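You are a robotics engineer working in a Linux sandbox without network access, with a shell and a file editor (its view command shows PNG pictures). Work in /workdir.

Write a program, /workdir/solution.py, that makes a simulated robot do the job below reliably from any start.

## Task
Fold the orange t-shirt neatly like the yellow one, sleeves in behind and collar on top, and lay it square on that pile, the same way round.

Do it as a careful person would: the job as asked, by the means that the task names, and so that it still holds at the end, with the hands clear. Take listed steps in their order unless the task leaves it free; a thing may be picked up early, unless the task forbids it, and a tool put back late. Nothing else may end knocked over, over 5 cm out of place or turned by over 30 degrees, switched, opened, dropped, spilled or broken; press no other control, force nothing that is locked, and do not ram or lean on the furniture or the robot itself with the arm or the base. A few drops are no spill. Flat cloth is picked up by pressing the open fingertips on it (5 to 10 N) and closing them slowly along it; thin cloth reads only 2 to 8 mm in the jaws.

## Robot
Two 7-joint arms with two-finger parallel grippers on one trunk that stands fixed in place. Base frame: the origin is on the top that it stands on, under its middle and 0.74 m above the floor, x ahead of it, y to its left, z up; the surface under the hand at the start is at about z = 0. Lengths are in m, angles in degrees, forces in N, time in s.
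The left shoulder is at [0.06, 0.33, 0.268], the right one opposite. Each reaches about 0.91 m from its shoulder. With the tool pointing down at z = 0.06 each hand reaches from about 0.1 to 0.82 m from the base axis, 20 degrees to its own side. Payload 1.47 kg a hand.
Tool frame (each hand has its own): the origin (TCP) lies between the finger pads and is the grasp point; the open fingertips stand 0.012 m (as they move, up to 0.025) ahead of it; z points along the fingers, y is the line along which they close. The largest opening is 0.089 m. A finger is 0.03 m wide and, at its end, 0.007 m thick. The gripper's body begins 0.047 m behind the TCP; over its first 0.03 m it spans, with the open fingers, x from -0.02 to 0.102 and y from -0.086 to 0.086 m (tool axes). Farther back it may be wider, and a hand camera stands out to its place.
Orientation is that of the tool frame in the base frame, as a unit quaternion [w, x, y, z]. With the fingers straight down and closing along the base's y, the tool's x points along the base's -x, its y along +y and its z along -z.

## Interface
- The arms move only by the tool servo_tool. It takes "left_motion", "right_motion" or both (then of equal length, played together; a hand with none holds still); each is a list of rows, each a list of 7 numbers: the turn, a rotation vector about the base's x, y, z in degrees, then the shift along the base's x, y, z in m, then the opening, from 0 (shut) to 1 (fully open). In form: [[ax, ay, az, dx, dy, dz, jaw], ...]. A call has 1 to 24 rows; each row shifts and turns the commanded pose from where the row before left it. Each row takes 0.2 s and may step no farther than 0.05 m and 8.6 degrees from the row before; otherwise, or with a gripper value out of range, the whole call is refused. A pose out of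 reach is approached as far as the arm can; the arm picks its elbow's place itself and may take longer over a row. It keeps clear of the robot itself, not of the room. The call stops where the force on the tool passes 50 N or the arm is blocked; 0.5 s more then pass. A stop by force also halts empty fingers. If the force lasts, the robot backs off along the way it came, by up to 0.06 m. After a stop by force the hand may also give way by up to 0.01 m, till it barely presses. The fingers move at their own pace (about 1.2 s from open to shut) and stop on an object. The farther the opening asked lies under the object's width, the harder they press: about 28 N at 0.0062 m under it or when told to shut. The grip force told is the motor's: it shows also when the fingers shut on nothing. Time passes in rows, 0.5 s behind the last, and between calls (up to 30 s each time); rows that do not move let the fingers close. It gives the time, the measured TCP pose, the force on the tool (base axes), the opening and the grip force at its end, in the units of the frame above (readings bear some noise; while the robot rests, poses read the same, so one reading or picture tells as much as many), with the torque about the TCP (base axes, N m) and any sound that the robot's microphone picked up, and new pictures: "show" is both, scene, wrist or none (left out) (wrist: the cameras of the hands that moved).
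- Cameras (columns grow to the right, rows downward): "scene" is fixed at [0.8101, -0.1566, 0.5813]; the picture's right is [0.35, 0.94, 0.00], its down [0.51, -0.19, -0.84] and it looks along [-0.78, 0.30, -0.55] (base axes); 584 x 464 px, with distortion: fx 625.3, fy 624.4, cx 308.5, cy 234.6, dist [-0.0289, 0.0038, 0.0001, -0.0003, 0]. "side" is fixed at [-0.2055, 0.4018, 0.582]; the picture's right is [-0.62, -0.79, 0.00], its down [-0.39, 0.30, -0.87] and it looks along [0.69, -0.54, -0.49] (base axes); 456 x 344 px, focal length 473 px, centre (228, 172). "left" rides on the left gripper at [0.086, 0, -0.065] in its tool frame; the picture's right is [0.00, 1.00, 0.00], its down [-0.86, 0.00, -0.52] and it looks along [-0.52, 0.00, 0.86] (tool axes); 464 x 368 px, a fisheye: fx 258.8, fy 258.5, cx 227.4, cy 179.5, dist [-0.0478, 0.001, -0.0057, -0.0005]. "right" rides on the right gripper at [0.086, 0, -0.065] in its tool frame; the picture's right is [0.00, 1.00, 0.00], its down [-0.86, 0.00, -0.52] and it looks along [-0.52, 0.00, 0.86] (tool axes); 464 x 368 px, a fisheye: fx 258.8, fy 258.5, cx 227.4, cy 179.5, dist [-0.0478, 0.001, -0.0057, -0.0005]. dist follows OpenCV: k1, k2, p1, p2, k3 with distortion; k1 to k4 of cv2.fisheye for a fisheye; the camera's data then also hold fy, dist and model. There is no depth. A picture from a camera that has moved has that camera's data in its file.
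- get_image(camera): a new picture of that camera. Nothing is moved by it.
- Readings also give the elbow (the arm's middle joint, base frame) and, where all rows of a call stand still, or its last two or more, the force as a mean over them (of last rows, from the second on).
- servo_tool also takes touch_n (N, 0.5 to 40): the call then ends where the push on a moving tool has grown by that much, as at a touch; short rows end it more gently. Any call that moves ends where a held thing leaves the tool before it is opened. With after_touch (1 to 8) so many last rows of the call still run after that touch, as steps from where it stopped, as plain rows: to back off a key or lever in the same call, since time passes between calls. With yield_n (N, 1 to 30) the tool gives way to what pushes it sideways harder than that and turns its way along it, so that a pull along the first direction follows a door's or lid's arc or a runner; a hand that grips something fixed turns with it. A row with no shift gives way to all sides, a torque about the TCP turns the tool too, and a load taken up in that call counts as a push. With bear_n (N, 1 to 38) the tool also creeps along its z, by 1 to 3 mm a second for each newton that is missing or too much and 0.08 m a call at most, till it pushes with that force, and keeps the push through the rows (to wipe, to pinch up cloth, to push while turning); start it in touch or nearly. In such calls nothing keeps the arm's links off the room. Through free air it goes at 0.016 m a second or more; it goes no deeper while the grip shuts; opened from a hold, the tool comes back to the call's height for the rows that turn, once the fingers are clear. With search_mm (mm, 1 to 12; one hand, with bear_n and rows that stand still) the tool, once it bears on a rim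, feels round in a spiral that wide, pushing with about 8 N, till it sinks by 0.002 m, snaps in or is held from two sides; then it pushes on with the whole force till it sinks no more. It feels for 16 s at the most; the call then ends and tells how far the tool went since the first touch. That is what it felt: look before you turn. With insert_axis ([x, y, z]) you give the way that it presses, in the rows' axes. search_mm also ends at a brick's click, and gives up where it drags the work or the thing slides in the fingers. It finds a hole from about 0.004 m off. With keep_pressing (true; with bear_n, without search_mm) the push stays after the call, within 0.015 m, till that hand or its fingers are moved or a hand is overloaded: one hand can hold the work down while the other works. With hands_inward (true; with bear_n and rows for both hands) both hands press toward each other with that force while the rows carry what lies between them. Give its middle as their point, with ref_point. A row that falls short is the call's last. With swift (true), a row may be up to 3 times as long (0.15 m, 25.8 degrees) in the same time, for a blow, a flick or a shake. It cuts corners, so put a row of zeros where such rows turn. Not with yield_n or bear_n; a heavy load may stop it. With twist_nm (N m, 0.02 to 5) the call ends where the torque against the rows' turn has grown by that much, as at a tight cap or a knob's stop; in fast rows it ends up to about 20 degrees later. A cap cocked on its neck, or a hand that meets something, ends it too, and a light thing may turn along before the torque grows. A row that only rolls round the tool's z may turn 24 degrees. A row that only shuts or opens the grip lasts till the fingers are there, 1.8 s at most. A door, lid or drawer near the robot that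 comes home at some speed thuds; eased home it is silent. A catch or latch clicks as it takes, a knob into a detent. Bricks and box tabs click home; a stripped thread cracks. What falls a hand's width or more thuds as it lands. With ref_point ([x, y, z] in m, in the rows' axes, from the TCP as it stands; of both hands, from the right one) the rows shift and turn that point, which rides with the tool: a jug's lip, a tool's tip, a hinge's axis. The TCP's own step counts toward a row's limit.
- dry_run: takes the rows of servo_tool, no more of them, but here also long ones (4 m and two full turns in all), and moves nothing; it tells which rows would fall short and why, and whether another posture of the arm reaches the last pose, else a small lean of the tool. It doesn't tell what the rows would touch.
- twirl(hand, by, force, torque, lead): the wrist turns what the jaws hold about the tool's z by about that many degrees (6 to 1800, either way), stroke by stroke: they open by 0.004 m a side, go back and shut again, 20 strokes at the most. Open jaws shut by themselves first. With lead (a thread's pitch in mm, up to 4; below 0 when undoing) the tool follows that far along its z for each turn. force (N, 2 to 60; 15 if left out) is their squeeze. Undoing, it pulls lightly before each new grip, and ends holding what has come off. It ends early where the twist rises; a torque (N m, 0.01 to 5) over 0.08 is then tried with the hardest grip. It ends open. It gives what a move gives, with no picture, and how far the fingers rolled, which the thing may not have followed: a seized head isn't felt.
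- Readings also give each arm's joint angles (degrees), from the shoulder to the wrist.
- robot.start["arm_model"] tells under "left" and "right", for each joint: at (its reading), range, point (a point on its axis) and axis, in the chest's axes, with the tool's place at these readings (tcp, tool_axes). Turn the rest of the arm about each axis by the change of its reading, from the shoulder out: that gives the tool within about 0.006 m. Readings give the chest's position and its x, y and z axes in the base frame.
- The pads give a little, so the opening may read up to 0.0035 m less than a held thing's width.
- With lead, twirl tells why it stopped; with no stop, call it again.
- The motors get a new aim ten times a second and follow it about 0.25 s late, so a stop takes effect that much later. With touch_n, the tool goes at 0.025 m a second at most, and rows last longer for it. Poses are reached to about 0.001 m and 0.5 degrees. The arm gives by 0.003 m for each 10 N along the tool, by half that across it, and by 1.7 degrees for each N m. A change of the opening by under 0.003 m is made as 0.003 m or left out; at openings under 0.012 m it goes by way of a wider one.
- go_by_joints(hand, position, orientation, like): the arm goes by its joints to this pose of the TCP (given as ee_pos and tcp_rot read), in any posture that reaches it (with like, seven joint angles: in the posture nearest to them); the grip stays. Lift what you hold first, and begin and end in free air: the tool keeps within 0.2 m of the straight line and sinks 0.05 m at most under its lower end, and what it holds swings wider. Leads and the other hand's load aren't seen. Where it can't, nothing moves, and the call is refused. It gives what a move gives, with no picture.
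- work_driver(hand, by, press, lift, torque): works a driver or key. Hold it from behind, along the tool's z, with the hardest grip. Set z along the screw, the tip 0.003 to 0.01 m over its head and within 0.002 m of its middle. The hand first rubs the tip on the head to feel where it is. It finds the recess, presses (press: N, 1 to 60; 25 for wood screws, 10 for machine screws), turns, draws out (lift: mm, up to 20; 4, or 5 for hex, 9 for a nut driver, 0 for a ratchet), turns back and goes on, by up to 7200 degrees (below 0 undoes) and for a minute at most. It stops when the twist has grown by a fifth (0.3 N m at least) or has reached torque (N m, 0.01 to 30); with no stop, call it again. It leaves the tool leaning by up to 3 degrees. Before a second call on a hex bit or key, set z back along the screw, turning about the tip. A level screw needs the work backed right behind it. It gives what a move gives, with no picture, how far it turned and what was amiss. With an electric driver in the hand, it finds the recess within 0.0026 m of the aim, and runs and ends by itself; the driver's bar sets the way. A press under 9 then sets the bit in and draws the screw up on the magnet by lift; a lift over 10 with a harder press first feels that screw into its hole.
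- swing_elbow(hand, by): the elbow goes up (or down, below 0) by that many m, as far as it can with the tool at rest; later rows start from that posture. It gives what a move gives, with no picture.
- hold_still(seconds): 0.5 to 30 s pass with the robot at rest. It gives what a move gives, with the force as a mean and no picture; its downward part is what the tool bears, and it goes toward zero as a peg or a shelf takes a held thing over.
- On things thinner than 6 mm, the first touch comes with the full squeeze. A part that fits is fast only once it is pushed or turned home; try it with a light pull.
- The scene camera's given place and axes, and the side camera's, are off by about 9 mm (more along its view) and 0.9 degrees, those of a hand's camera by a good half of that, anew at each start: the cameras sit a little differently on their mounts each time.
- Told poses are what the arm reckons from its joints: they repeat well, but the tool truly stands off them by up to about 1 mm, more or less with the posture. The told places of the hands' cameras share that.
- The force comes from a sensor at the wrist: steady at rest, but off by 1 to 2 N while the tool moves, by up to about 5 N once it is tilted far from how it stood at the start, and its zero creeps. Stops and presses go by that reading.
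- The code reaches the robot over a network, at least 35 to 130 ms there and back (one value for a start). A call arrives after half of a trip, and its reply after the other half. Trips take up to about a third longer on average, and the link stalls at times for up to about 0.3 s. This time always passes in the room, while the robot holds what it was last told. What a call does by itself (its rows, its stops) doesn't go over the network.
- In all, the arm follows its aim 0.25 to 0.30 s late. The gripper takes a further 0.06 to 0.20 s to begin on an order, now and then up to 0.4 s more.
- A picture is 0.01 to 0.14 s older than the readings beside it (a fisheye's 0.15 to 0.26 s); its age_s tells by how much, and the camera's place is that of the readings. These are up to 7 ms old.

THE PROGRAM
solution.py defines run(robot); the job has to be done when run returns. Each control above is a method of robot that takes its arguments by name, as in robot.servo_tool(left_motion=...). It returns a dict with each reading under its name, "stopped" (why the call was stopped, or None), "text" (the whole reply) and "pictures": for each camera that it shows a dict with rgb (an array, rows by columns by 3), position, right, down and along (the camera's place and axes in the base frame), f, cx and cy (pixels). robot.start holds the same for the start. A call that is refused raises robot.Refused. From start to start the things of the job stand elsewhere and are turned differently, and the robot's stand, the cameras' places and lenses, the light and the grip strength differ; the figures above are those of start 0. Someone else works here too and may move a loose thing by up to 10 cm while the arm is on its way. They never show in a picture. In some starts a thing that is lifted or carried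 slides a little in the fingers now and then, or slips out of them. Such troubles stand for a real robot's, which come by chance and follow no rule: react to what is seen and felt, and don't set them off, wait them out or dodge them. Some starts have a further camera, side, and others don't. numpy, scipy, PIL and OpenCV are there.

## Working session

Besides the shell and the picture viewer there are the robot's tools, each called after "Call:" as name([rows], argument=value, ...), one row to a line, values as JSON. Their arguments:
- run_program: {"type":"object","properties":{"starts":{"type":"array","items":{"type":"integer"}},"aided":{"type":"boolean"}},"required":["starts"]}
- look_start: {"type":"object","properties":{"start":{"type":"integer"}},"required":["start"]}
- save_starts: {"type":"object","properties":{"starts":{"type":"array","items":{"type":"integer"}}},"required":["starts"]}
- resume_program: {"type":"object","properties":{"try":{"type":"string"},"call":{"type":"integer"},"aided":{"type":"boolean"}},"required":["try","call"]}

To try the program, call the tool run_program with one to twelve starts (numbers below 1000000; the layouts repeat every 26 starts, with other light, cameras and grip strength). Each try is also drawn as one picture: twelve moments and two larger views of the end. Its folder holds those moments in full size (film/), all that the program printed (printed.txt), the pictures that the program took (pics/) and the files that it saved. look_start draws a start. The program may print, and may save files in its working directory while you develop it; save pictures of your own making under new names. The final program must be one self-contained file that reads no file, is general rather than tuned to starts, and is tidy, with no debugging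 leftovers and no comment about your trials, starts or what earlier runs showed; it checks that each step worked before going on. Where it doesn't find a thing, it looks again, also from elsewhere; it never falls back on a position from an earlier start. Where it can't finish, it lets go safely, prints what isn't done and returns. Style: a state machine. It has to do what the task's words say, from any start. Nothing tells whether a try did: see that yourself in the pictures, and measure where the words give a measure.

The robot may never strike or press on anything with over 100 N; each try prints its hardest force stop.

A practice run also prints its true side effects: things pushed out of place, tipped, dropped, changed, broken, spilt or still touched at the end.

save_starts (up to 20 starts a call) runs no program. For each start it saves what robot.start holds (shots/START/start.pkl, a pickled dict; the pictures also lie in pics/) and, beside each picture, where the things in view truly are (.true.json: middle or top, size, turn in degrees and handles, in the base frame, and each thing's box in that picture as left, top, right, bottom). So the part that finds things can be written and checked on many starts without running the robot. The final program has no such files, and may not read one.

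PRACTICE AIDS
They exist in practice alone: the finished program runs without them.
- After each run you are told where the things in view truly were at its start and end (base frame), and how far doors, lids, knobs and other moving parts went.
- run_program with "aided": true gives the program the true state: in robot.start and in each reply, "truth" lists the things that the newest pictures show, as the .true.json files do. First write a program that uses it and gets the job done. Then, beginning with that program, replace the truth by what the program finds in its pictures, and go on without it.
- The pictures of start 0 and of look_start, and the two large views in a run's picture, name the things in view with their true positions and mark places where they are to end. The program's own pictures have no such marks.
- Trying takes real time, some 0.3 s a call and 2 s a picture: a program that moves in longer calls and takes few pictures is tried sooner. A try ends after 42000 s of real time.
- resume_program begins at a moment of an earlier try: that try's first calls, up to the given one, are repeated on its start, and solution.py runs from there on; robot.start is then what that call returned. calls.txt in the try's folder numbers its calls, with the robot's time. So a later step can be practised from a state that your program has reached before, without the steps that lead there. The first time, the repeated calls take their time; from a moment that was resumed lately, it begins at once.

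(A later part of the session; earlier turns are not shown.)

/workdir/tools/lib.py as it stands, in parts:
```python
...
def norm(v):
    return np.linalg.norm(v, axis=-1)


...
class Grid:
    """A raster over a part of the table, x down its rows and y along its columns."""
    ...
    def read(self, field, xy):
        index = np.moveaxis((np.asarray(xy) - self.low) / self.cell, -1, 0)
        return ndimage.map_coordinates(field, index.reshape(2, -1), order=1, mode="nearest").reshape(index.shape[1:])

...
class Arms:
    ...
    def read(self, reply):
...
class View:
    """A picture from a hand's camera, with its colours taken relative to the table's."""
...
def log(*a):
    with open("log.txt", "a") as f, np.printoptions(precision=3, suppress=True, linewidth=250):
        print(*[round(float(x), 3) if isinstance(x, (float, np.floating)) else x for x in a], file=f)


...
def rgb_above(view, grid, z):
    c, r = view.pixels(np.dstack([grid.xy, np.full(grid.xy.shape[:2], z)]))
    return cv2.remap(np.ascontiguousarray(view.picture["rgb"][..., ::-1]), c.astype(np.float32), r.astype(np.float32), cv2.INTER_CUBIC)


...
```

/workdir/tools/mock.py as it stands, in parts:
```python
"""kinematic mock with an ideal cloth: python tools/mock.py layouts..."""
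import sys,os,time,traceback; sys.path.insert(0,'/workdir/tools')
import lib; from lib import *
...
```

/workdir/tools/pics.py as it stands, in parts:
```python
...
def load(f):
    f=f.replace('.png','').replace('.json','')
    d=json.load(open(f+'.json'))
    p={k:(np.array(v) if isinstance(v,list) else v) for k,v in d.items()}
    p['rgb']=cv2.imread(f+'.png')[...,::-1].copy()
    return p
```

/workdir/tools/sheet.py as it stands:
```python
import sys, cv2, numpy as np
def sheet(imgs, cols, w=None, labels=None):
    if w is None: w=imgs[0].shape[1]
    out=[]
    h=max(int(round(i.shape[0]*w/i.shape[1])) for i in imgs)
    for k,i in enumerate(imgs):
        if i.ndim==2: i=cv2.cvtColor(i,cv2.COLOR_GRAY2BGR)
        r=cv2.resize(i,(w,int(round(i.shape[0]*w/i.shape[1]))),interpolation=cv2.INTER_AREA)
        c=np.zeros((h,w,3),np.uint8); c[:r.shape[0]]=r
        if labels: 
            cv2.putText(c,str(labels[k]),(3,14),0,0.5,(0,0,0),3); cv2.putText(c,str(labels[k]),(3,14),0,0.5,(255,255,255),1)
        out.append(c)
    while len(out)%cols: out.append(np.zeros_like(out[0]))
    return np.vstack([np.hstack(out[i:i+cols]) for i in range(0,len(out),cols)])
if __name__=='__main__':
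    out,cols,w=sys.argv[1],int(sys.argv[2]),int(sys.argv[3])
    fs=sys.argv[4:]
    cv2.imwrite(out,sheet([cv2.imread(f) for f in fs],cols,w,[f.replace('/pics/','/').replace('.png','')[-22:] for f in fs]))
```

View /workdir/view/a.png

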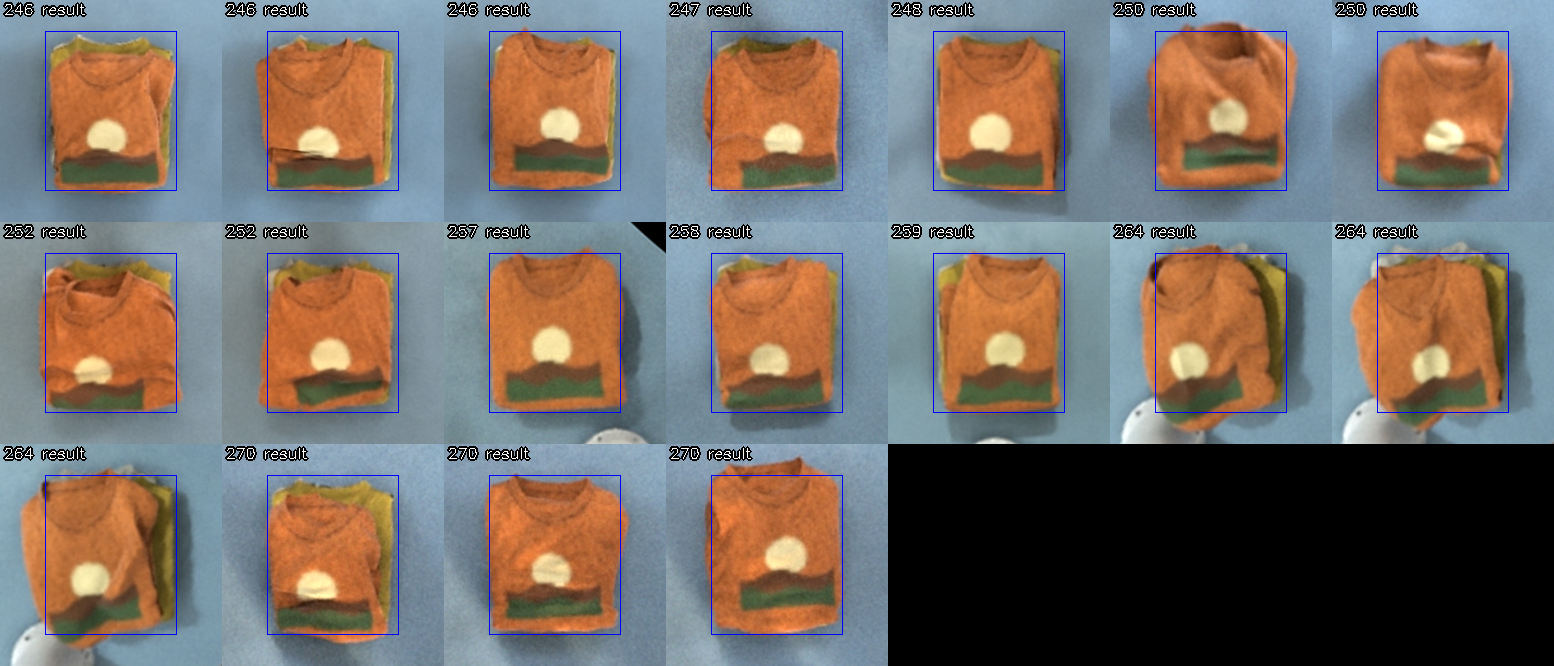

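```bash
cd /workdir && cat src/0_dev.py | sed -n 1,64p; grep -n "stopped in" runs/032_start252/log.txt | grep -v touch | cut -c1-330 | head -8; ls runs/032_start252 | head -12
```

```text
def log(*a):
    with open("log.txt", "a") as f, np.printoptions(precision=3, suppress=True, linewidth=250):
        print(*[round(float(x), 3) if isinstance(x, (float, np.floating)) else x for x in a], file=f)


def log_move(arms, hands, aim, options):
    r = arms.reading
    log("  mv t=%.0f" % r["time_s"], r["stopped"] or "", *options, *[
        "| %s %s f%s w%.1f e%s j%s%s" % (HANDS[h][0], np.r_[arms.poses[h, :3] * 1000, arms.poses[h, 3:]].round().astype(int).tolist(),
                               np.round(r[HANDS[h] + "_contact_force"]).astype(int).tolist(), arms.widths[h] * 1000,
                               (arms.elbows[h] * 100).round().astype(int).tolist(), np.round(r[HANDS[h] + "_joint angles"]).astype(int).tolist(),
                               " SHORT %.0f" % (1000 * norm(aim[h, :3] - arms.poses[h, :3])) if norm(aim[h, :3] - arms.poses[h, :3]) > 0.01 else "")
        for h in hands])


def rgb_above(view, grid, z):
    c, r = view.pixels(np.dstack([grid.xy, np.full(grid.xy.shape[:2], z)]))
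    return cv2.remap(np.ascontiguousarray(view.picture["rgb"][..., ::-1]), c.astype(np.float32), r.astype(np.float32), cv2.INTER_CUBIC)


def room_image(room):
    im = np.full((*room.tall.shape, 3), 225, np.uint8)
    im[room.floor < 0] = 170
    im[room.tall < 0] = (110, 60, 60)
    im[room.low < 0] = (200, 255, 255)
    im[room.pile] = (0, 220, 220)
    im[room.shirt] = (0, 120, 255)
    return im


def stash(name, shape, **more):
    import pickle
    pickle.dump(dict(picture=shape.view.picture, axes=shape.view.axes, z=shape.z, low=shape.grid.low, mask=np.packbits(shape.mask), size=shape.mask.shape, **more), open("s%02d_%s.pkl" % (keep.__defaults__[0][0], name), "wb"))


def keep(name, im, n=[0]):
    n[0] += 1
    cv2.imwrite("k%02d_%s.png" % (n[0], name), im)
    log("  pic", n[0], name)


def shape_image(shape, fit=None, marks=(), box=None):
    g = shape.grid
    im = rgb_above(shape.view, g, shape.z)
    P = lambda p: (int(round((p[1] - g.low[1]) / g.cell)), int(round((p[0] - g.low[0]) / g.cell)))
    for p in shape.rim[::5]:
        im[P(p)[::-1]] = (255, 255, 255)
    if fit is not None:
        for p, m in zip(on_table(fit.frame, *(PATTERN.points * fit.scale).T), shape.matches(fit.frame, 0.012, fit.scale)[0]):
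            cv2.circle(im, P(p), 1, (0, 255, 0) if m > 0.5 else (255, 0, 0), -1)
    if box is not None:
        c = on_table(box.frame, np.array([1, 1, -1, -1]) * box.width / 2, np.array([0, 1, 1, 0]) * box.length)
        for p in c:
            cv2.drawMarker(im, P(p), (255, 0, 0), cv2.MARKER_CROSS, 7)
        cv2.circle(im, P(on_table(box.frame, 0, box.length + 0.02)), 2, (0, 0, 255), -1)
    for p in marks:
        cv2.circle(im, P(p), 3, (255, 0, 255), 1)
    c = P(shape.middle); r = 150
    im = cv2.copyMakeBorder(im, r, r, r, r, 0)[c[1]:c[1] + 2 * r, c[0]:c[0] + 2 * r].copy()
    if fit is not None:
        cv2.putText(im, "%.2f c%.2f s%.0f,%.0f" % (fit.score, fit.cover, fit.sleeves[0] * 1e4, fit.sleeves[1] * 1e4), (3, im.shape[0] - 6), 0, 0.7, (255, 255, 255), 2)
    return im
52:  mv t=140 stopped in row 3 (right hand): the arm was blocked (upper arm on something outside); the commanded pose is now the measured one | l [439, -32, 393, 15, -8, -9] f[-1, -1, -4] w3.2 e[15, 27, 54] j[24, 12, 16, 77, 9, 92, -124] SHORT 493 | r [154, -113, 401, 195, 5, 3] f[1, 0, 0] w5.5 e[-15, -13, 35] j[-40, -82, 25, 12
53:SETBACK stopped in row 3 (right hand): the arm was blocked (upper arm on something outside); the commanded pose is now the measured one 
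calls.txt
film
film.png
k01_room.png
k02_room.png
k03_room.png
k04_pile.png
k05_look.png
k06_room.png
k07_pile.png
k08_look.png
k09_room.png
```

View /workdir/runs/032_start252/film.png

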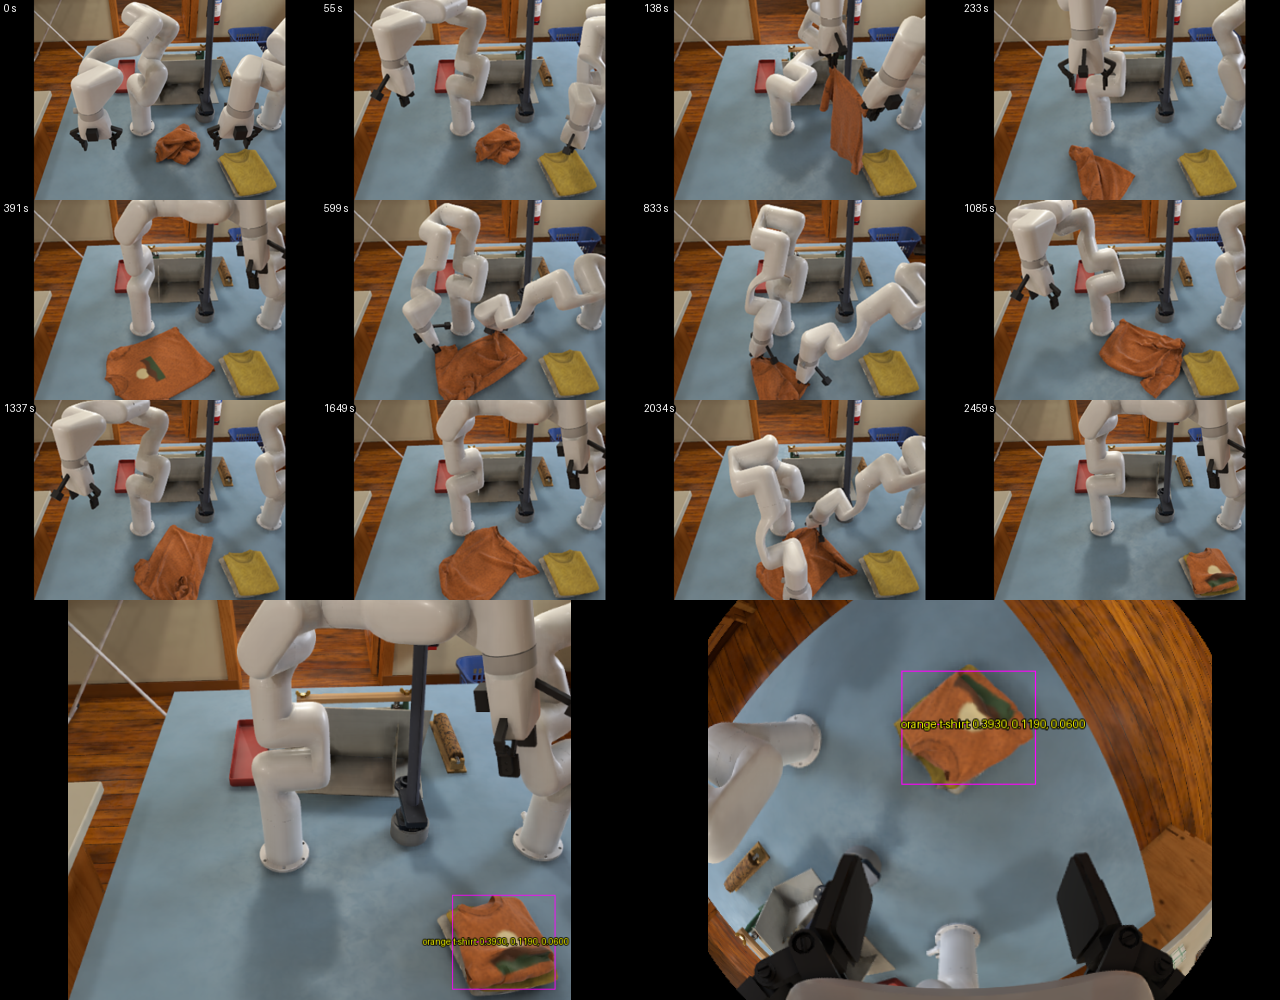

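```bash
cd /workdir && cat > tools/elbows.py <<'E'
import sys,glob,re,numpy as np
def moves(d):
    st=''
    for i,l in enumerate(open(d+'/log.txt')):
        if l.startswith('STATE'): st=l.split()[1]
        if l.startswith('  mv'):
            t=int(re.search(r't=(\d+)',l)[1])
            for m in re.finditer(r'\| ([lr]) (\[[^]]*\]) f(\[[^]]*\]) w(\S+) e(\[[^]]*\]) j(\[[^]]*\])',l):
                yield i+1,t,st,m[1],eval(m[2]),eval(m[3]),float(m[4]),eval(m[5]),eval(m[6]),l.split('|')[0][10:]
if __name__=='__main__':
  for d in sorted(glob.glob(f'/workdir/runs/{sys.argv[1]}_start*')):
    M=list(moves(d)); low=[m for m in M if m[7][2]<int(sys.argv[2]) and m[7][0]<int(sys.argv[3])]
    print(d[-3:],len(M),len(low))
    for m in low[:int(sys.argv[4])]: print('    ',*m[:5],'w',m[6],'e',m[7],'j',m[8],m[9][:40])
E
python tools/elbows.py 032 44 0 9 | cut -c1-200
```

```text
246 721 2
     305 688 inspect l [300, 498, 357, 163, 24, 36] w 88.4 e [-13, 14, 40] j [-43, -74, 15, 161, -1, 52, -50]   
     327 736 spread l [190, 382, 500, 56, 14, 6] w 2.3 e [-6, 55, 43] j [60, -66, -7, 111, -27, 128, -86]   
247 278 2
     223 409 fold_side r [24, -179, 306, 156, 16, -15] w 36.0 e [-16, -49, 39] j [43, -73, 38, 140, 16, 112, 85]   swift 
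     256 486 halve r [53, -98, 275, 232, -2, -3] w 35.6 e [-20, -39, 40] j [21, -72, 39, 143, 36, 104, -9]   swift 
248 781 14
     49 130 spread r [164, -108, 438, 225, 3, 5] w 5.4 e [-16, -21, 43] j [-22, -66, 27, 115, 35, 120, -35]   
     50 134 spread r [139, -133, 438, 225, 3, 5] w 5.4 e [-18, -22, 42] j [-20, -70, 23, 117, 32, 124, -36]  stopped in row 17 (left hand): the forc
     51 134 spread r [141, -132, 438, 225, 3, 5] w 5.4 e [-18, -22, 42] j [-20, -69, 23, 117, 33, 123, -36]   
     182 370 spread r [59, -104, 436, 211, -4, -3] w 4.1 e [-18, -22, 41] j [-19, -71, 28, 108, 34, 138, -14]   
     226 468 spread l [34, 114, 232, 118, -2, 6] w 35.7 e [-17, 45, 41] j [35, -68, 40, 151, 35, 97, -9]   swift 
     425 897 spread r [125, -113, 437, 221, 3, 23] w 3.7 e [-20, -31, 41] j [-2, -72, 15, 128, 40, 112, -19]   touch_n 
     426 900 spread r [106, -135, 437, 221, 3, 23] w 3.7 e [-21, -31, 39] j [-1, -75, 12, 129, 38, 115, -19]   touch_n 
     475 1014 spread l [32, 202, 246, 48, 17, 20] w 35.7 e [-10, 53, 42] j [60, -66, 38, 151, 13, 106, -58] 4  swift 
     565 1219 spread r [149, -157, 263, 101, 2, -14] w 35.7 e [-20, -32, 41] j [5, -70, 40, 146, 24, 101, 104] 9  swift 
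250 868 6
     100 238 spread r [9, -167, 500, 150, -9, 24] w 3.1 e [-19, -39, 42] j [14, -70, 5, 116, 40, 129, 72]   
     101 239 spread r [3, -162, 500, 150, -9, 24] w 3.1 e [-19, -39, 42] j [14, -70, 6, 116, 41, 129, 73]   touch_n 
     421 878 fold_side r [305, -502, 400, 145, 0, 0] w 88.8 e [-1, -59, 40] j [67, -71, -37, 112, -44, 125, 59]   swift 
     431 881 fold_side r [307, -502, 400, 145, 0, 0] w 88.8 e [-1, -58, 41] j [68, -70, -37, 112, -44, 125, 59]   swift 
     664 1356 spread r [126, 16, 40, 210, -6, -1] w 2.0 e [-16, -22, 43] j [-14, -57, 91, 144, 72, 69, -4] 6  
     665 1358 spread r [125, 16, 41, 210, -6, -1] w 31.1 e [-17, -22, 43] j [-14, -57, 91, 144, 72, 69, -4] 8  
252 1219 11
     47 132 spread r [180, -113, 438, 200, 4, 2] w 5.5 e [-12, -13, 39] j [-44, -74, 26, 112, 40, 131, -27]   
     48 133 spread r [180, -98, 439, 195, 6, 4] w 5.5 e [-12, -12, 39] j [-44, -75, 26, 112, 43, 131, -20]   
     49 138 spread r [145, -109, 439, 195, 6, 4] w 5.5 e [-14, -14, 38] j [-40, -78, 22, 113, 40, 133, -19]  stopped in row 17 (right hand): the for
     50 138 spread r [148, -109, 439, 195, 6, 4] w 5.5 e [-14, -14, 38] j [-40, -78, 22, 113, 41, 133, -19]   
     52 140 spread r [154, -113, 401, 195, 5, 3] w 5.5 e [-15, -13, 35] j [-40, -82, 25, 121, 41, 130, -21]  stopped in row 3 (right hand): the arm 
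     555 1106 spread r [168, -102, 436, 195, 2, 1] w 3.5 e [-14, -18, 42] j [-31, -68, 30, 111, 36, 125, -10] 6  
     556 1109 spread r [147, -107, 436, 195, 2, 1] w 3.5 e [-15, -18, 41] j [-29, -70, 28, 112, 36, 128, -10] 9 stopped in row 12 (left hand): the for
     557 1110 spread r [149, -106, 437, 195, 2, 1] w 3.5 e [-15, -18, 41] j [-29, -70, 28, 112, 36, 128, -10] 0  
     1197 2039 spread r [155, -269, 438, 230, -11, -6] w 3.2 e [-6, -10, 42] j [-57, -70, 22, 116, 11, 134, -92] 9  
255 1380 26
     328 646 stack l [310, 499, 394, 191, 28, 36] w 88.4 e [-16, 21, 42] j [-28, -68, 4, 155, -19, 54, -8]   
     360 688 stack l [193, 164, 512, 149, 32, 9] w 88.4 e [-19, 30, 43] j [-2, -67, 26, 114, 8, 100, -12]   
     366 696 stack l [267, 427, 427, 113, 20, 16] w 88.4 e [-18, 38, 43] j [10, -66, -7, 136, -24, 91, -66]   
     481 905 spread l [64, 207, 499, 101, -1, 17] w 2.3 e [-16, 19, 42] j [-28, -68, 23, 99, 8, 143, -90]   
     482 906 spread l [40, 199, 498, 105, 3, 16] w 2.3 e [-16, 19, 40] j [-28, -72, 20, 97, 9, 145, -87]   
     483 907 spread l [37, 208, 499, 105, 3, 16] w 2.3 e [-17, 19, 41] j [-27, -72, 19, 98, 8, 145, -88]   touch_n 
     855 1348 spread l [71, 218, 438, 113, -3, 19] w 3.6 e [-19, 22, 39] j [-19, -74, 25, 114, 8, 137, -72] 8  
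     856 1349 spread l [29, 196, 437, 119, 5, 12] w 3.6 e [-20, 22, 35] j [-20, -83, 20, 112, 15, 140, -65] 9  
     936 1526 spread l [65, 175, 499, 105, 3, 14] w 4.0 e [-16, 19, 42] j [-29, -69, 22, 96, 15, 143, -81] 6  
256 1219 9
     47 133 spread l [102, 167, 437, 120, -4, 17] w 4.0 e [-17, 22, 42] j [-20, -67, 32, 110, 16, 134, -55]   
     48 136 spread l [91, 186, 437, 120, -4, 17] w 4.0 e [-18, 23, 42] j [-18, -68, 29, 112, 14, 135, -57]  stopped in row 12 (right hand): the for
     49 137 spread l [92, 185, 437, 120, -4, 17] w 4.0 e [-17, 23, 42] j [-18, -68, 29, 112, 14, 135, -57]   
     688 1254 spread l [83, 201, 439, 119, -2, 19] w 6.0 e [-18, 29, 43] j [-4, -65, 29, 114, 9, 133, -47] 4  
     689 1257 spread l [71, 220, 439, 119, -2, 19] w 6.0 e [-19, 30, 43] j [-2, -67, 26, 115, 7, 134, -48] 7  touch_n 
     721 1341 inspect l [305, 502, 400, 75, 0, 0] w 30.8 e [-2, 58, 41] j [66, -70, -37, 112, -44, 124, -82] 1  swift 
     890 1653 inspect r [305, -502, 399, 145, 0, 0] w 88.8 e [-3, -57, 42] j [-118, 68, 142, 113, -42, 122, 56] 3  swift 
     1221 2491 stack r [306, -502, 400, 145, 0, 0] w 88.8 e [-3, -57, 42] j [-117, 68, 142, 112, -42, 122, 56] 1  swift 
     1244 2548 stack r [306, -502, 400, 145, 0, 0] w 88.4 e [-2, -58, 41] j [-114, 69, 142, 112, -43, 124, 58] 8  swift 
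257 195 2
     74 183 spread l [63, 143, 498, 222, 3, -16] w 3.5 e [-11, 12, 40] j [-50, -73, 4, 104, 40, 155, 28]   
     75 185 spread l [54, 136, 498, 222, 3, -16] w 3.5 e [-11, 12, 40] j [-50, -74, 3, 103, 41, 156, 29]   touch_n 
258 225 2
     100 238 spread r [53, -34, 493, 153, -3, 34] w 4.1 e [-20, -29, 40] j [-6, -73, 17, 120, 60, 118, 63]   
     101 239 spread r [51, -34, 493, 153, -3, 34] w 4.1 e [-20, -29, 40] j [-5, -73, 17, 120, 60, 118, 63]   touch_n 
259 226 3
     98 234 spread r [58, -38, 494, 151, -3, 35] w 3.2 e [-20, -31, 41] j [0, -72, 17, 122, 58, 113, 66]   
     99 235 spread r [51, -34, 494, 151, -2, 35] w 3.2 e [-20, -31, 40] j [0, -72, 17, 122, 58, 113, 67]   touch_n 
     107 257 inspect l [306, 502, 400, 75, 0, 0] w 30.4 e [-1, 59, 40] j [-111, 72, 143, 112, -45, 126, -80]   swift 
264 1244 5
     313 688 inspect r [306, -502, 400, 145, 0, 0] w 88.3 e [-2, -58, 41] j [-115, 69, 142, 112, -43, 123, 57]   swift 
     643 1211 inspect r [300, -501, 403, 182, 38, -26] w 88.8 e [-13, -14, 40] j [-44, -74, 4, 156, 11, 52, -46] 1  
     991 1830 inspect r [301, -501, 402, 209, 9, -57] w 88.8 e [-12, -16, 43] j [-39, -66, 25, 153, -29, 60, -43] 0  
     994 1835 inspect r [279, -496, 386, 141, 11, -40] w 88.8 e [-8, -11, 41] j [-52, -72, 23, 151, -3, 64, 1] 5  
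     1029 1899 spread l [189, 29, 438, 153, 7, -20] w 3.5 e [-17, 23, 43] j [-17, -65, 30, 120, 50, 106, -7] 9 stopped in row 8 (left hand): the forc
270 1302 8
     495 965 spread l [38, 66, 494, 153, -21, -25] w 2.9 e [-14, 18, 42] j [-33, -68, 15, 113, 65, 153, -3]   touch_n 
     937 1922 spread l [101, 196, 439, 144, -5, 14] w 2.4 e [-13, 13, 38] j [-42, -78, 24, 112, 14, 140, -60] 2  
     938 1924 spread l [72, 121, 438, 165, 1, -4] w 2.4 e [-12, 11, 35] j [-48, -83, 14, 110, 36, 150, -30] 4  
     1041 2147 inspect l [305, 501, 400, 215, 0, 0] w 88.9 e [-3, 57, 42] j [-116, 68, 142, 112, -42, 122, 56] 7  swift 
     1204 2403 fold_side l [263, 423, 104, 53, -12, -16] w 35.2 e [-11, 55, 39] j [42, -69, -73, 155, -47, 85, -112] 3  swift 
     1205 2404 fold_side l [263, 424, 82, 53, -12, -16] w 35.2 e [-10, 55, 39] j [42, -68, -78, 156, -50, 82, -112] 4  swift 
     1206 2407 fold_side l [263, 423, 32, 53, -13, -17] w 35.2 e [-8, 56, 38] j [48, -66, -90, 156, -58, 76, -113] 7  touch_n 
     1207 2418 fold_side l [262, 422, 30, 53, -13, -18] w 2.9 e [-8, 56, 38] j [48, -66, -91, 156, -59, 75, -113] 8  bear_n 
```

```bash
cd /workdir && cat src/4_sight.py | sed -n 60,200p; cat src/7_eyes.py
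```

```text
    """Masks from the logarithms of red over green and of green over blue, which are 0 on the table."""

    def __init__(self, layers):
        self.layers = layers
        red, green, clear = np.moveaxis(layers, -1, 0)
        self.warmth = warmth = red + green
        self.seen = clear > 0.99
        self.table = self.seen & (abs(warmth) < 0.2) & (abs(red) < 0.17) & (abs(green) < 0.12)
        self.orange = self.seen & (warmth > 0.85) & (red > 0.4 * warmth) & (red < 0.68 * warmth)
        self.yellow = self.seen & (warmth > 0.62) & (red > 0.17 * warmth) & (red < 0.35 * warmth)
        self.green = self.seen & (green > 0.25) & (red < 0.3 * green - 0.02)
        self.warm = self.seen & (warmth > 0.58) & (red > 0.36 * warmth)

    def completed(self, other):
        return Colours(np.where(self.seen[..., None], self.layers, other.layers))


def camera_trim(views, grid, known):
    """The small turn of a camera at which its pictures, taken as it turned on the spot, agree best."""
    shared = known & grid.grown(np.all([view.from_above(grid, 0.015).seen for view in views], 0), -0.03)

    def mismatch(trim):
        maps = []
        for view in views:
            view.axes = view.trimmed_axes(trim)
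            maps.append(cv2.GaussianBlur(np.clip(view.from_above(grid, 0.015).warmth, 0.35, 0.8), (0, 0), 1.5)[shared])
        return np.var(maps, 0).sum()

    found = optimize.minimize(mismatch, np.zeros(2), method="Nelder-Mead",
                              options={"initial_simplex": [[0, 0], [0.6, 0], [0, 0.6]], "xatol": 0.02, "fatol": 1.0})
    return found.x if norm(found.x) < 3 else np.zeros(2)


def largest(mask, weights=None):
    labels, count = ndimage.label(mask)
    if not count:
        return mask
    sizes = ndimage.sum(mask if weights is None else weights, labels, range(1, count + 1))
    return (labels == 1 + np.argmax(sizes)) & (sizes.max() > 0)


def shirt_mask(grid, colours, allowed):
    """The cells of the orange shirt, its print included."""
    core = grid.opened(colours.orange & allowed, 0.004)
    cloth = grid.opened(colours.warm & allowed, 0.006) | core | (colours.green & allowed)
    cloth = grid.grown(grid.grown(cloth, 0.003), -0.002)
    cloth = ndimage.binary_fill_holes(largest(cloth, core))
    rim = grid.grown(cloth, 0.006) & (colours.warm | colours.green)
    return grid.opened(ndimage.binary_fill_holes(grid.grown(cloth, -0.003) | rim), 0.003)


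def yellow_mask(grid, colours, allowed):
    return grid.grown(ndimage.binary_fill_holes(largest(grid.opened(colours.yellow & allowed, 0.004))), 0.002)


class Room:
    """A map of the table: where it is free, where tall things stand, where the shirt and the pile lie."""

    TALL = 0.28  # what is not table, shirt or pile is taken to be this tall, unless the table shows through there
    VOXEL = 0.01
    grid = Grid((-0.1, -0.9), (0.95, 0.9), 0.005)

    def __init__(self, views=(), known_pile=None, before=None):
        grid, heights = self.grid, np.arange(0, 0.6, self.VOXEL)
        self.pile_top, self.pile_covered = known_pile.top if known_pile else 0.05, False
        self.tall = self.low = self.bare = self.floor = np.zeros(grid.xy.shape[:2], np.float32)
        self.shirt = self.pile = self.allowed = np.zeros(grid.xy.shape[:2], bool)
        self.solid, self.space = False, np.clip(heights - self.TALL, 0, 1)[None, None]
        if not views:
            return
        level = [view.from_above(grid, 0.0) for view in views]
        raised = [view.from_above(grid, 0.02) for view in views]
        free = grid.opened(np.any([c.table for c in level], 0), 0.008)
        free &= largest(free | (before.bare > 0.01) if before else free, free)  # the shirt may cut the table in two
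        top = np.zeros(free.shape, np.uint8)
        if free.any():
            cv2.fillConvexPoly(top, cv2.convexHull(np.argwhere(free)[:, ::-1].astype(np.int32)), 1)
        inner = grid.grown(top > 0, -0.01) & ~grid.grown(free, -0.01)

        def agreed(masks):
            return inner & (np.sum(masks, 0) >= np.maximum(0.45 * np.sum([c.seen for c in raised], 0), 1))

        robot = np.min([norm(grid.xy - place) for place in (*SHOULDERS[:, :2], (0, 0))], 0) - 0.065
        self.shirt = ndimage.binary_fill_holes(largest(grid.opened(
            agreed([c.orange | c.green for c in raised]), 0.008), agreed([c.orange for c in raised])))
        self.pile = ndimage.binary_fill_holes(largest(grid.opened(agreed([c.yellow for c in raised]), 0.008)))
        if known_pile:
            outside = known_pile.outside(grid.xy)
            if outside[self.shirt].min(initial=1) < 0.005 and outside[self.pile].max(initial=0) < 0.035:
                self.pile, self.pile_covered = outside < 0, True
            elif (grid.grown(self.shirt, 0.02) & self.pile).any() and self.pile.sum() < 0.7 * (outside < 0).sum():
                self.pile, self.pile_covered = self.pile | (outside < 0), True  # it has been moved, and may be anywhere between
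        near_pile = grid.grown(self.pile, 0.045) & ~free & ~self.shirt
        near_shirt = grid.grown(self.shirt, 0.025) & ~near_pile
        other = grid.opened(~(free | near_pile | near_shirt | self.shirt), 0.007) | (robot < 0)
        self.allowed = grid.grown(top > 0, 0.01) & ~grid.grown(other, -0.01)
        things = grid.opened(other & (robot > 0.07) & (grid.xy[..., 0] > 0.1), 0.007)
        self.solid = self.carved(things, views, [free & c.table | near_shirt & c.orange for c in level])
        if before:  # what the shirt has come to hide still stands there
            hidden = grid.opened(before.tall < 0, 0.02) & ~free & ~grid.grown(self.pile, 0.02)
            self.solid |= before.solid & self.carved(hidden, views, [free & c.table for c in level])
            things |= hidden
        margin = np.interp(heights, (0.04, 0.12), (0.005, 0.018))
        self.space = (ndimage.distance_transform_edt(~self.solid) * self.VOXEL - margin).astype(np.float32)
        self.tall, self.bare = grid.distance(things), grid.distance(other | things)
        self.low = grid.distance(self.pile | grid.opened(near_pile, 0.007))
        self.floor = np.minimum(self.bare, self.low)

    def add_pile(self, pile):
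        self.pile_top, self.low = pile.top, np.minimum(self.low, pile.outside(self.grid.xy) - 0.004).astype(np.float32)

    def carved(self, footprint, views, grounds):
        """The space over a footprint that may be filled, as no view sees the ground through it."""
        places, grounds = self.grid.xy[::2, ::2], [self.grid.grown(ground, -0.005).astype(np.float32) for ground in grounds]
        solid = np.zeros((*places.shape[:2], round(0.6 / self.VOXEL)), bool)
        for layer in range(round(self.TALL / self.VOXEL), -1, -1):
            passed = [self.grid.read(ground, view.eye[:2] + (places - view.eye[:2]) / max(1 - layer * self.VOXEL / view.eye[2], 0.1))
                      for view, ground in zip(views, grounds)]
            solid[..., layer] = solid[..., layer + 1] | footprint[::2, ::2] & (np.max(passed, 0) < 0.9)
        return solid

    def tall_gap(self, balls, radii):
        index = np.moveaxis(balls - np.r_[self.grid.low, 0], -1, 0) / self.VOXEL
        return (ndimage.map_coordinates(self.space, index, order=1, mode="nearest") - radii).min(-1)

    def low_gap(self, balls, radii):
        over_table = (balls[..., 2] - radii)[..., 1:].min(-1) - 0.008  # the first ball is the fingertips
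        balls, radii = balls[..., :len(HAND_BALLS), :], radii[:len(HAND_BALLS)]
        aside = np.maximum(self.grid.read(self.low, balls[..., :2]), 0)
        return np.minimum((np.hypot(aside, np.maximum(balls[..., 2] - self.pile_top, 0)) - radii).min(-1), over_table)

    def height(self, places):
        """How high the ground may be under the fingers at these places."""
        return self.pile_top * (self.grid.read(self.low, np.atleast_2d(places)).min(-1) < 0.03)

    def on_brink(self, places):
        """Whether fingers at any of these places might bear on the pile's edge."""
        return (abs(self.grid.read(self.low, np.atleast_2d(places))) < 0.022).any()

    def middle(self, mask):
        return self.grid.xy[mask].mean(0)


# ------------------------------------------------------------------------------ going to look

STATIONS = ((0.36, 0.16), (0.42, 0.45))  # of the left camera; the right one stands opposite
FAR_STATIONS = ((0.62, 0.2), (0.2, 0.7))


class Eyes:
    """The hands' cameras, and the map of the room that they give."""

    def __init__(self, arms):
        self.arms, self.room = arms, arms.room
        self.trims = np.zeros((2, 2))

    def view(self, hand):
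        reply = self.arms.robot.get_image(camera=HANDS[hand])
        return View(reply["pictures"][HANDS[hand]], self.trims[hand])

    def go_to(self, poses):
        self.arms.get_ready(poses, 100, 0.25)
        self.arms.travel(poses, jaw=1.0)

    def survey(self, known_pile=None):
        """Map the room, from farther out too if the shirt or the pile does not show."""
        views = []
        for stations in (STATIONS, FAR_STATIONS):
            for x, y in stations:
                poses = np.array([eye_pose(hand, np.array([x, side * y])) for hand, side in enumerate((1, -1))])
                self.go_to(poses)
                views += [self.view(hand) for hand in (0, 1)]
            self.room = self.arms.room = Room(views, known_pile, self.room)
            keep("room", room_image(self.room)) if x > 0.4 else 0  #DEV
            if self.room.shirt.any() and self.room.pile.any():
                return
        raise Setback("the shirt or the pile is not to be seen")

    def look(self, hand, xy, turn=180.0):
        options = np.array([[eye_pose(hand, xy, turn), aside][::1 - 2 * hand] for aside in parking(self.room, 1 - hand)])
        self.go_to(options[np.argmin(strain(self.room, options).round())])
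        return self.view(hand)

    def looks(self, xy):
        """Views of a place from above, the best first."""
        hands = np.argsort(abs(norm(xy - SHOULDERS[:, :2]) - 0.48))
        for turn, hand in itertools.product((180.0, 110.0, 250.0), hands):
            try:
                yield self.look(int(hand), xy, turn)
            except Setback:
                continue

    def calibrate(self, xy):
        """Trim each camera by turning it over an easy spot from which it sees this place."""
        grid = Grid(xy - 0.45, xy + 0.45, 0.004)
        known = self.room.grid.read(self.room.allowed.astype(float), grid.xy) > 0.99
        turns = (90.0, 180.0, 270.0)
        for hand in (0, 1):
            def awkwardness(spot):
                poses = np.array([eye_pose(hand, spot, turn) for turn in turns])
                return arm_strain(self.room, hand, poses)[0].max() + 20 * norm(spot - xy)

            spot = min(SHOULDERS[hand, :2] + 0.46 * heading(np.arange(-60, 61, 6)), key=awkwardness)
            self.trims[hand] = camera_trim([self.look(hand, spot, turn) for turn in turns], grid, known)
        log("trims", self.trims.ravel())  #DEV

    def outline(self, xy, z, mask_of, least_area):
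        """The outline of a thing round xy at this height, from as many views as it takes to see it whole."""
        grid = Grid(xy - 0.42, xy + 0.42, 0.002)
        allowed = self.room.grid.read(self.room.allowed.astype(float), grid.xy) > 0.5
        colours = None
        for view in self.looks(xy):
            first = view if colours is None else first  #DEV
            seen = view.from_above(grid, z)
            colours = colours.completed(seen) if colours else seen
            mask = mask_of(grid, colours, allowed)
            if mask.sum() * grid.cell ** 2 > least_area and colours.seen[grid.grown(mask, 0.008)].all():
                shape = Outline(grid, mask, colours)
                shape.view, shape.z = first, z  #DEV
                return shape
        raise Setback("a shirt does not show whole")

    def shirt(self, xy, z=0.005):
        shape = self.outline(xy, z, shirt_mask, 0.008)
        return shape if norm(shape.middle - xy) < 0.07 else self.outline(shape.middle, z, shirt_mask, 0.008)

    def pile(self, top):
        """The pile. Its collar is at the end where the neck makes a notch in the yellow shirt's outline."""
        shape = self.outline(self.room.middle(self.room.pile), top - 0.011, yellow_mask, 0.02)
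        longest = np.linalg.svd(shape.cells - shape.middle, full_matrices=False)[2][0]
        box = Box(shape, bearing(longest), 25)
        along = in_frame(box.frame, shape.notches())[1]
        ends = [(along < 0.03).sum(), (along > box.length - 0.03).sum()]
        if ends[0] > ends[1]:
            box = Box(shape, box.frame[2] + 180, 2)
        keep("pile", shape_image(shape, box=box))  #DEV
        log("pile", box.middle, wrap(box.frame[2]), box.width, box.length, "z", top, "ends", np.array(ends), "fill", box.fill, box.proud)  #DEV
        return Pile(box, top)
```

```bash
cd /workdir && cat tools/pics.py; ls runs/032_start252/pics | head -12; ls runs/032_start252/pics | wc -l; head -30 runs/032_start252/calls.txt | cut -c1-150; python -c "
import json,glob
print(open(sorted(glob.glob('runs/032_start252/pics/*right.json'))[1]).read()[:600])
for k in range(26):
    for f in sorted(glob.glob(f'shots/{k}/pics/*.true.json')):
        t=open(f).read()
        if 'leaflet' in t:
            j=json.load(open(f)); 
            L=j if isinstance(j,list) else j.get('things',j)
            print(k,[ (x.get('name'),x.get('middle'),x.get('size'),x.get('turn')) for x in L if 'leaflet' in str(x)] if isinstance(L,list) else {a:b for a,b in L.items() if 'leaflet' in a}); break
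    else: print(k,'-')
" | cut -c1-220
```

```text
import json,glob,cv2,numpy as np,os
def load(f):
    f=f.replace('.png','').replace('.json','')
    d=json.load(open(f+'.json'))
    p={k:(np.array(v) if isinstance(v,list) else v) for k,v in d.items()}
    p['rgb']=cv2.imread(f+'.png')[...,::-1].copy()
    return p
000_left.json
000_left.png
000_right.json
000_right.png
000_scene.json
000_scene.png
000_side.json
000_side.png
012_left.json
012_left.png
013_right.json
013_right.png
430
1 1.6 s servo_tool
2 1.8 s dry_run
3 7.4 s servo_tool
4 9.1 s servo_tool
5 12.5 s go_by_joints
6 15.8 s go_by_joints
7 15.9 s dry_run
8 18.5 s servo_tool
9 18.6 s get_image
10 18.9 s get_image
11 19.0 s dry_run
12 21.5 s servo_tool
13 21.6 s get_image
14 21.7 s get_image
15 22.3 s dry_run
16 25.1 s servo_tool
17 25.2 s get_image
18 25.3 s dry_run
19 27.2 s servo_tool
20 27.3 s get_image
21 27.5 s dry_run
22 29.4 s servo_tool
23 29.4 s get_image
24 29.9 s dry_run
25 33.0 s servo_tool
26 33.1 s get_image
27 33.2 s dry_run
28 35.7 s servo_tool
29 35.8 s get_image
30 36.0 s dry_run
{"position": [0.3793, -0.148, 0.574], "right": [0.4966, -0.868, -0.0004], "down": [-0.8212, -0.4699, 0.3238], "along": [-0.2812, -0.1604, -0.9461], "f": 258.8, "cx": 227.4, "cy": 179.5, "fy": 258.5, "dist": [-0.0478, 0.0
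0 [('wringer leaflet', None, [0.42, 0.193, 0.265], None)]
1 [('wringer leaflet', None, [0.42, 0.193, 0.265], None)]
2 [('wringer leaflet', None, [0.42, 0.193, 0.265], None)]
3 [('wringer leaflet', None, [0.42, 0.193, 0.265], None)]
4 [('wringer leaflet', None, [0.42, 0.193, 0.265], None)]
5 -
6 -
7 -
8 [('wringer leaflet', None, [0.42, 0.193, 0.265], None)]
9 [('wringer leaflet', None, [0.42, 0.193, 0.265], None)]
10 [('wringer leaflet', None, [0.42, 0.193, 0.265], None)]
11 [('wringer leaflet', None, [0.42, 0.193, 0.265], None)]
12 [('wringer leaflet', None, [0.42, 0.193, 0.265], None)]
13 -
14 [('wringer leaflet', None, [0.42, 0.193, 0.265], None)]
15 [('wringer leaflet', None, [0.42, 0.193, 0.265], None)]
16 -
17 [('wringer leaflet', None, [0.42, 0.193, 0.265], None)]
18 -
19 [('wringer leaflet', None, [0.42, 0.193, 0.265], None)]
20 [('wringer leaflet', None, [0.42, 0.193, 0.265], None)]
21 [('wringer leaflet', None, [0.42, 0.193, 0.265], None)]
22 [('wringer leaflet', None, [0.42, 0.193, 0.265], None)]
23 -
24 [('wringer leaflet', None, [0.42, 0.193, 0.265], None)]
25 [('wringer leaflet', None, [0.42, 0.193, 0.265], None)]
```

```bash
cd /workdir && cat > /tmp/lf.py <<'E'
import sys,glob; sys.path.insert(0,'/workdir/tools')
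from lib import *
from pics import load
from sheet import sheet
d='/workdir/runs/032_start252'
T=[float(l.split()[1]) for l in open(d+'/calls.txt') if 'get_image' in l]
F=sorted([f for f in glob.glob(d+'/pics/*.json') if '/000_' not in f],key=lambda f:int(f.split('/')[-1].split('_')[0]))
ims=[];L=[]
for f,t in zip(F,T):
    p=load(f)
    if 'right' in f and norm(p['position'][:2]-(.379,-.148))<.01:
        ims.append(cv2.resize(p['rgb'][0:150,60:330,::-1],None,fx=.96,fy=.96)); L.append(int(t))
print(len(F),len(T),len(ims))
H=[cv2.putText(i.copy(),str(l),(2,140),0,.5,(255,255,255),1) for i,l in zip(ims,L)]
while len(H)%6: H.append(H[0]*0)
cv2.imwrite('/workdir/view/a.png',np.vstack([np.hstack(H[i:i+6]) for i in range(0,len(H),6)]))
E
python /tmp/lf.py
```

```text
211 211 32
```

View /workdir/view/a.png

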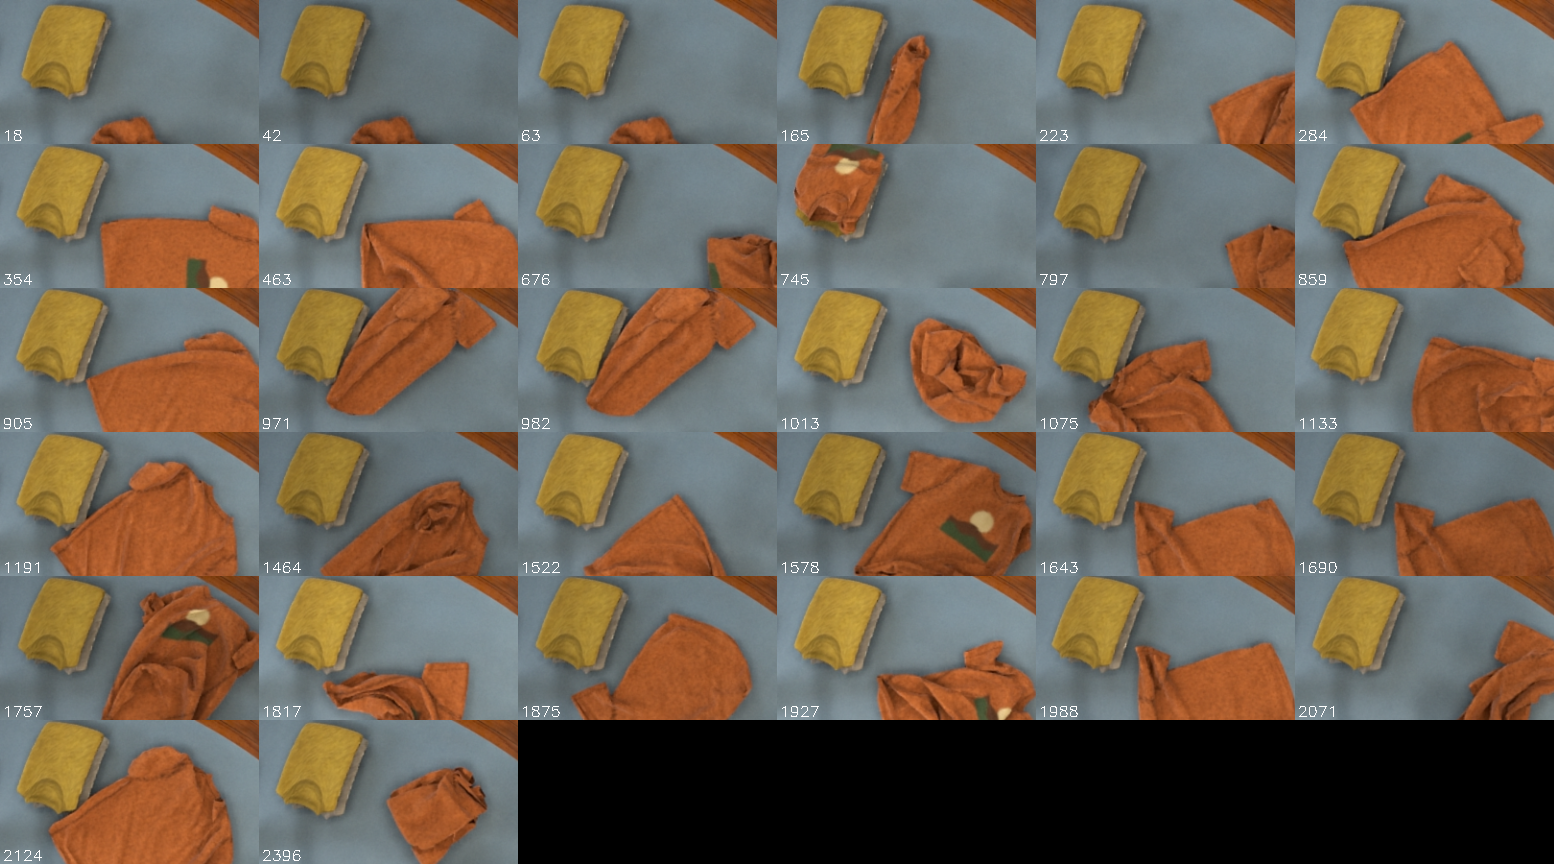

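```bash
cd /workdir && cat > /tmp/lf.py <<'E'
import sys,glob; sys.path.insert(0,'/workdir/tools')
from lib import *
from pics import load
from sheet import sheet
d='/workdir/runs/032_start252'
T=[float(l.split()[1]) for l in open(d+'/calls.txt') if 'get_image' in l]
F=sorted([f for f in glob.glob(d+'/pics/*.json') if '/000_' not in f],key=lambda f:int(f.split('/')[-1].split('_')[0]))
ims=[];L=[]; g=Grid((-.6,-.6),(.25,.3),.004); last=None
for f,t in zip(F,T):
    p=load(f)
    if 'right' in f and norm(p['position'][:2]-(.379,-.148))<.01:
        im=rgb_above(View(p),g,0.0); a=im[:120].astype(float); a/=a.mean()
        df=0 if last is None else abs(cv2.blur(a-last,(3,3))).mean(); last=a
        print(int(t),round(df,3),end=' | ')
        if not ims or df>.022: ims.append(im); L.append(int(t))
cv2.imwrite('/workdir/view/a.png',sheet(ims[:8],4,380,L[:8]))
E
python /tmp/lf.py
```

```text
18 0 | 42 0.041 | 63 0.031 | 165 0.114 | 223 0.082 | 284 0.076 | 354 0.124 | 463 0.143 | 676 0.069 | 745 0.042 | 797 0.059 | 859 0.075 | 905 0.107 | 971 0.113 | 982 0.035 | 1013 0.034 | 1075 0.126 | 1133 0.191 | 1191 0.175 | 1464 0.066 | 1522 0.078 | 1578 0.064 | 1643 0.117 | 1690 0.125 | 1757 0.055 | 1817 0.105 | 1875 0.042 | 1927 0.067 | 1988 0.053 | 2071 0.168 | 2124 0.166 | 2396 0.091 | 
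```

View /workdir/view/a.png

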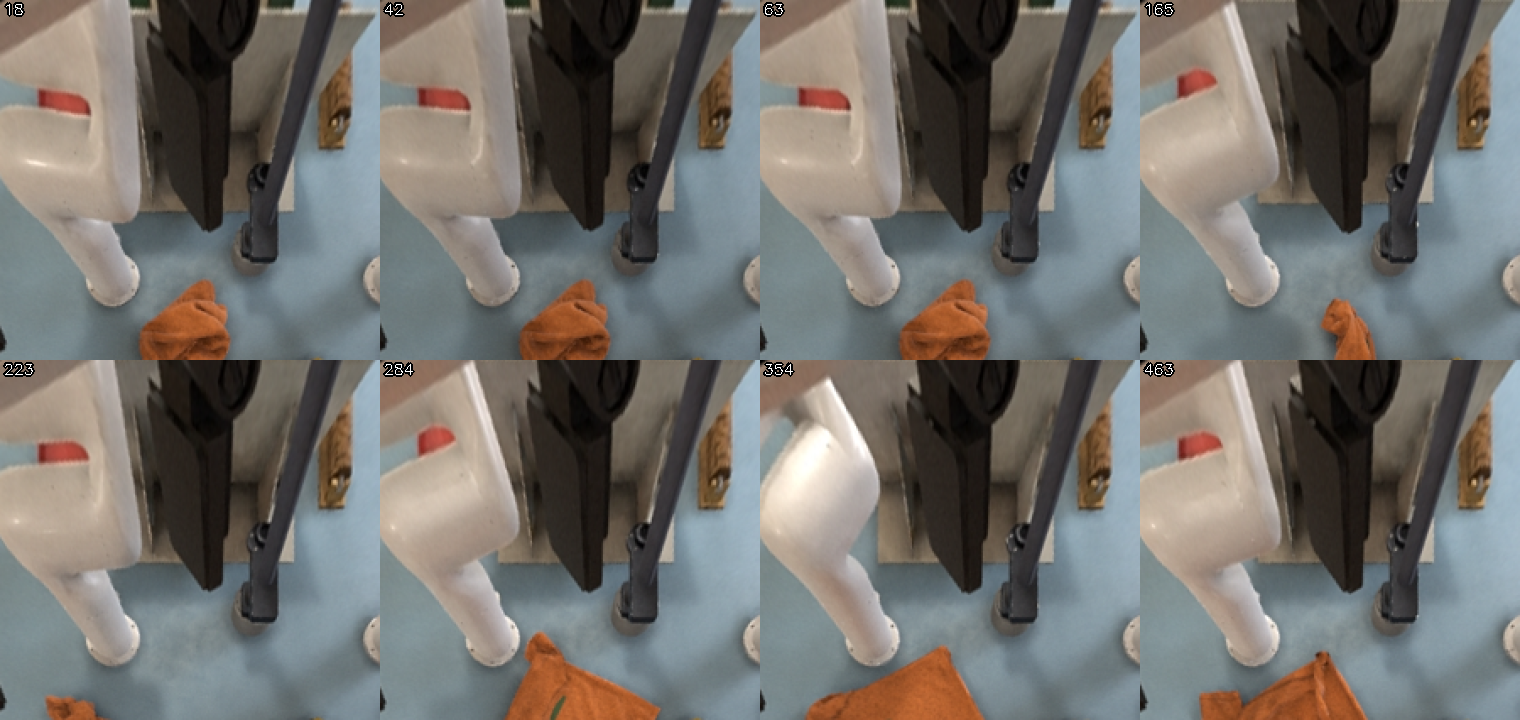

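```bash
cd /workdir && sed -i 's/g=Grid((-.6,-.6),(.25,.3),.004)/g=Grid((-.42,-.42),(.18,.18),.003)/; s/if not ims or df>.022:/if t>400:/; s/sheet(ims\[:8\],4,380,L\[:8\])/sheet(ims[:27],9,172,L[:27])/' /tmp/lf.py && python /tmp/lf.py >/dev/null
```

```text
(no output)
```

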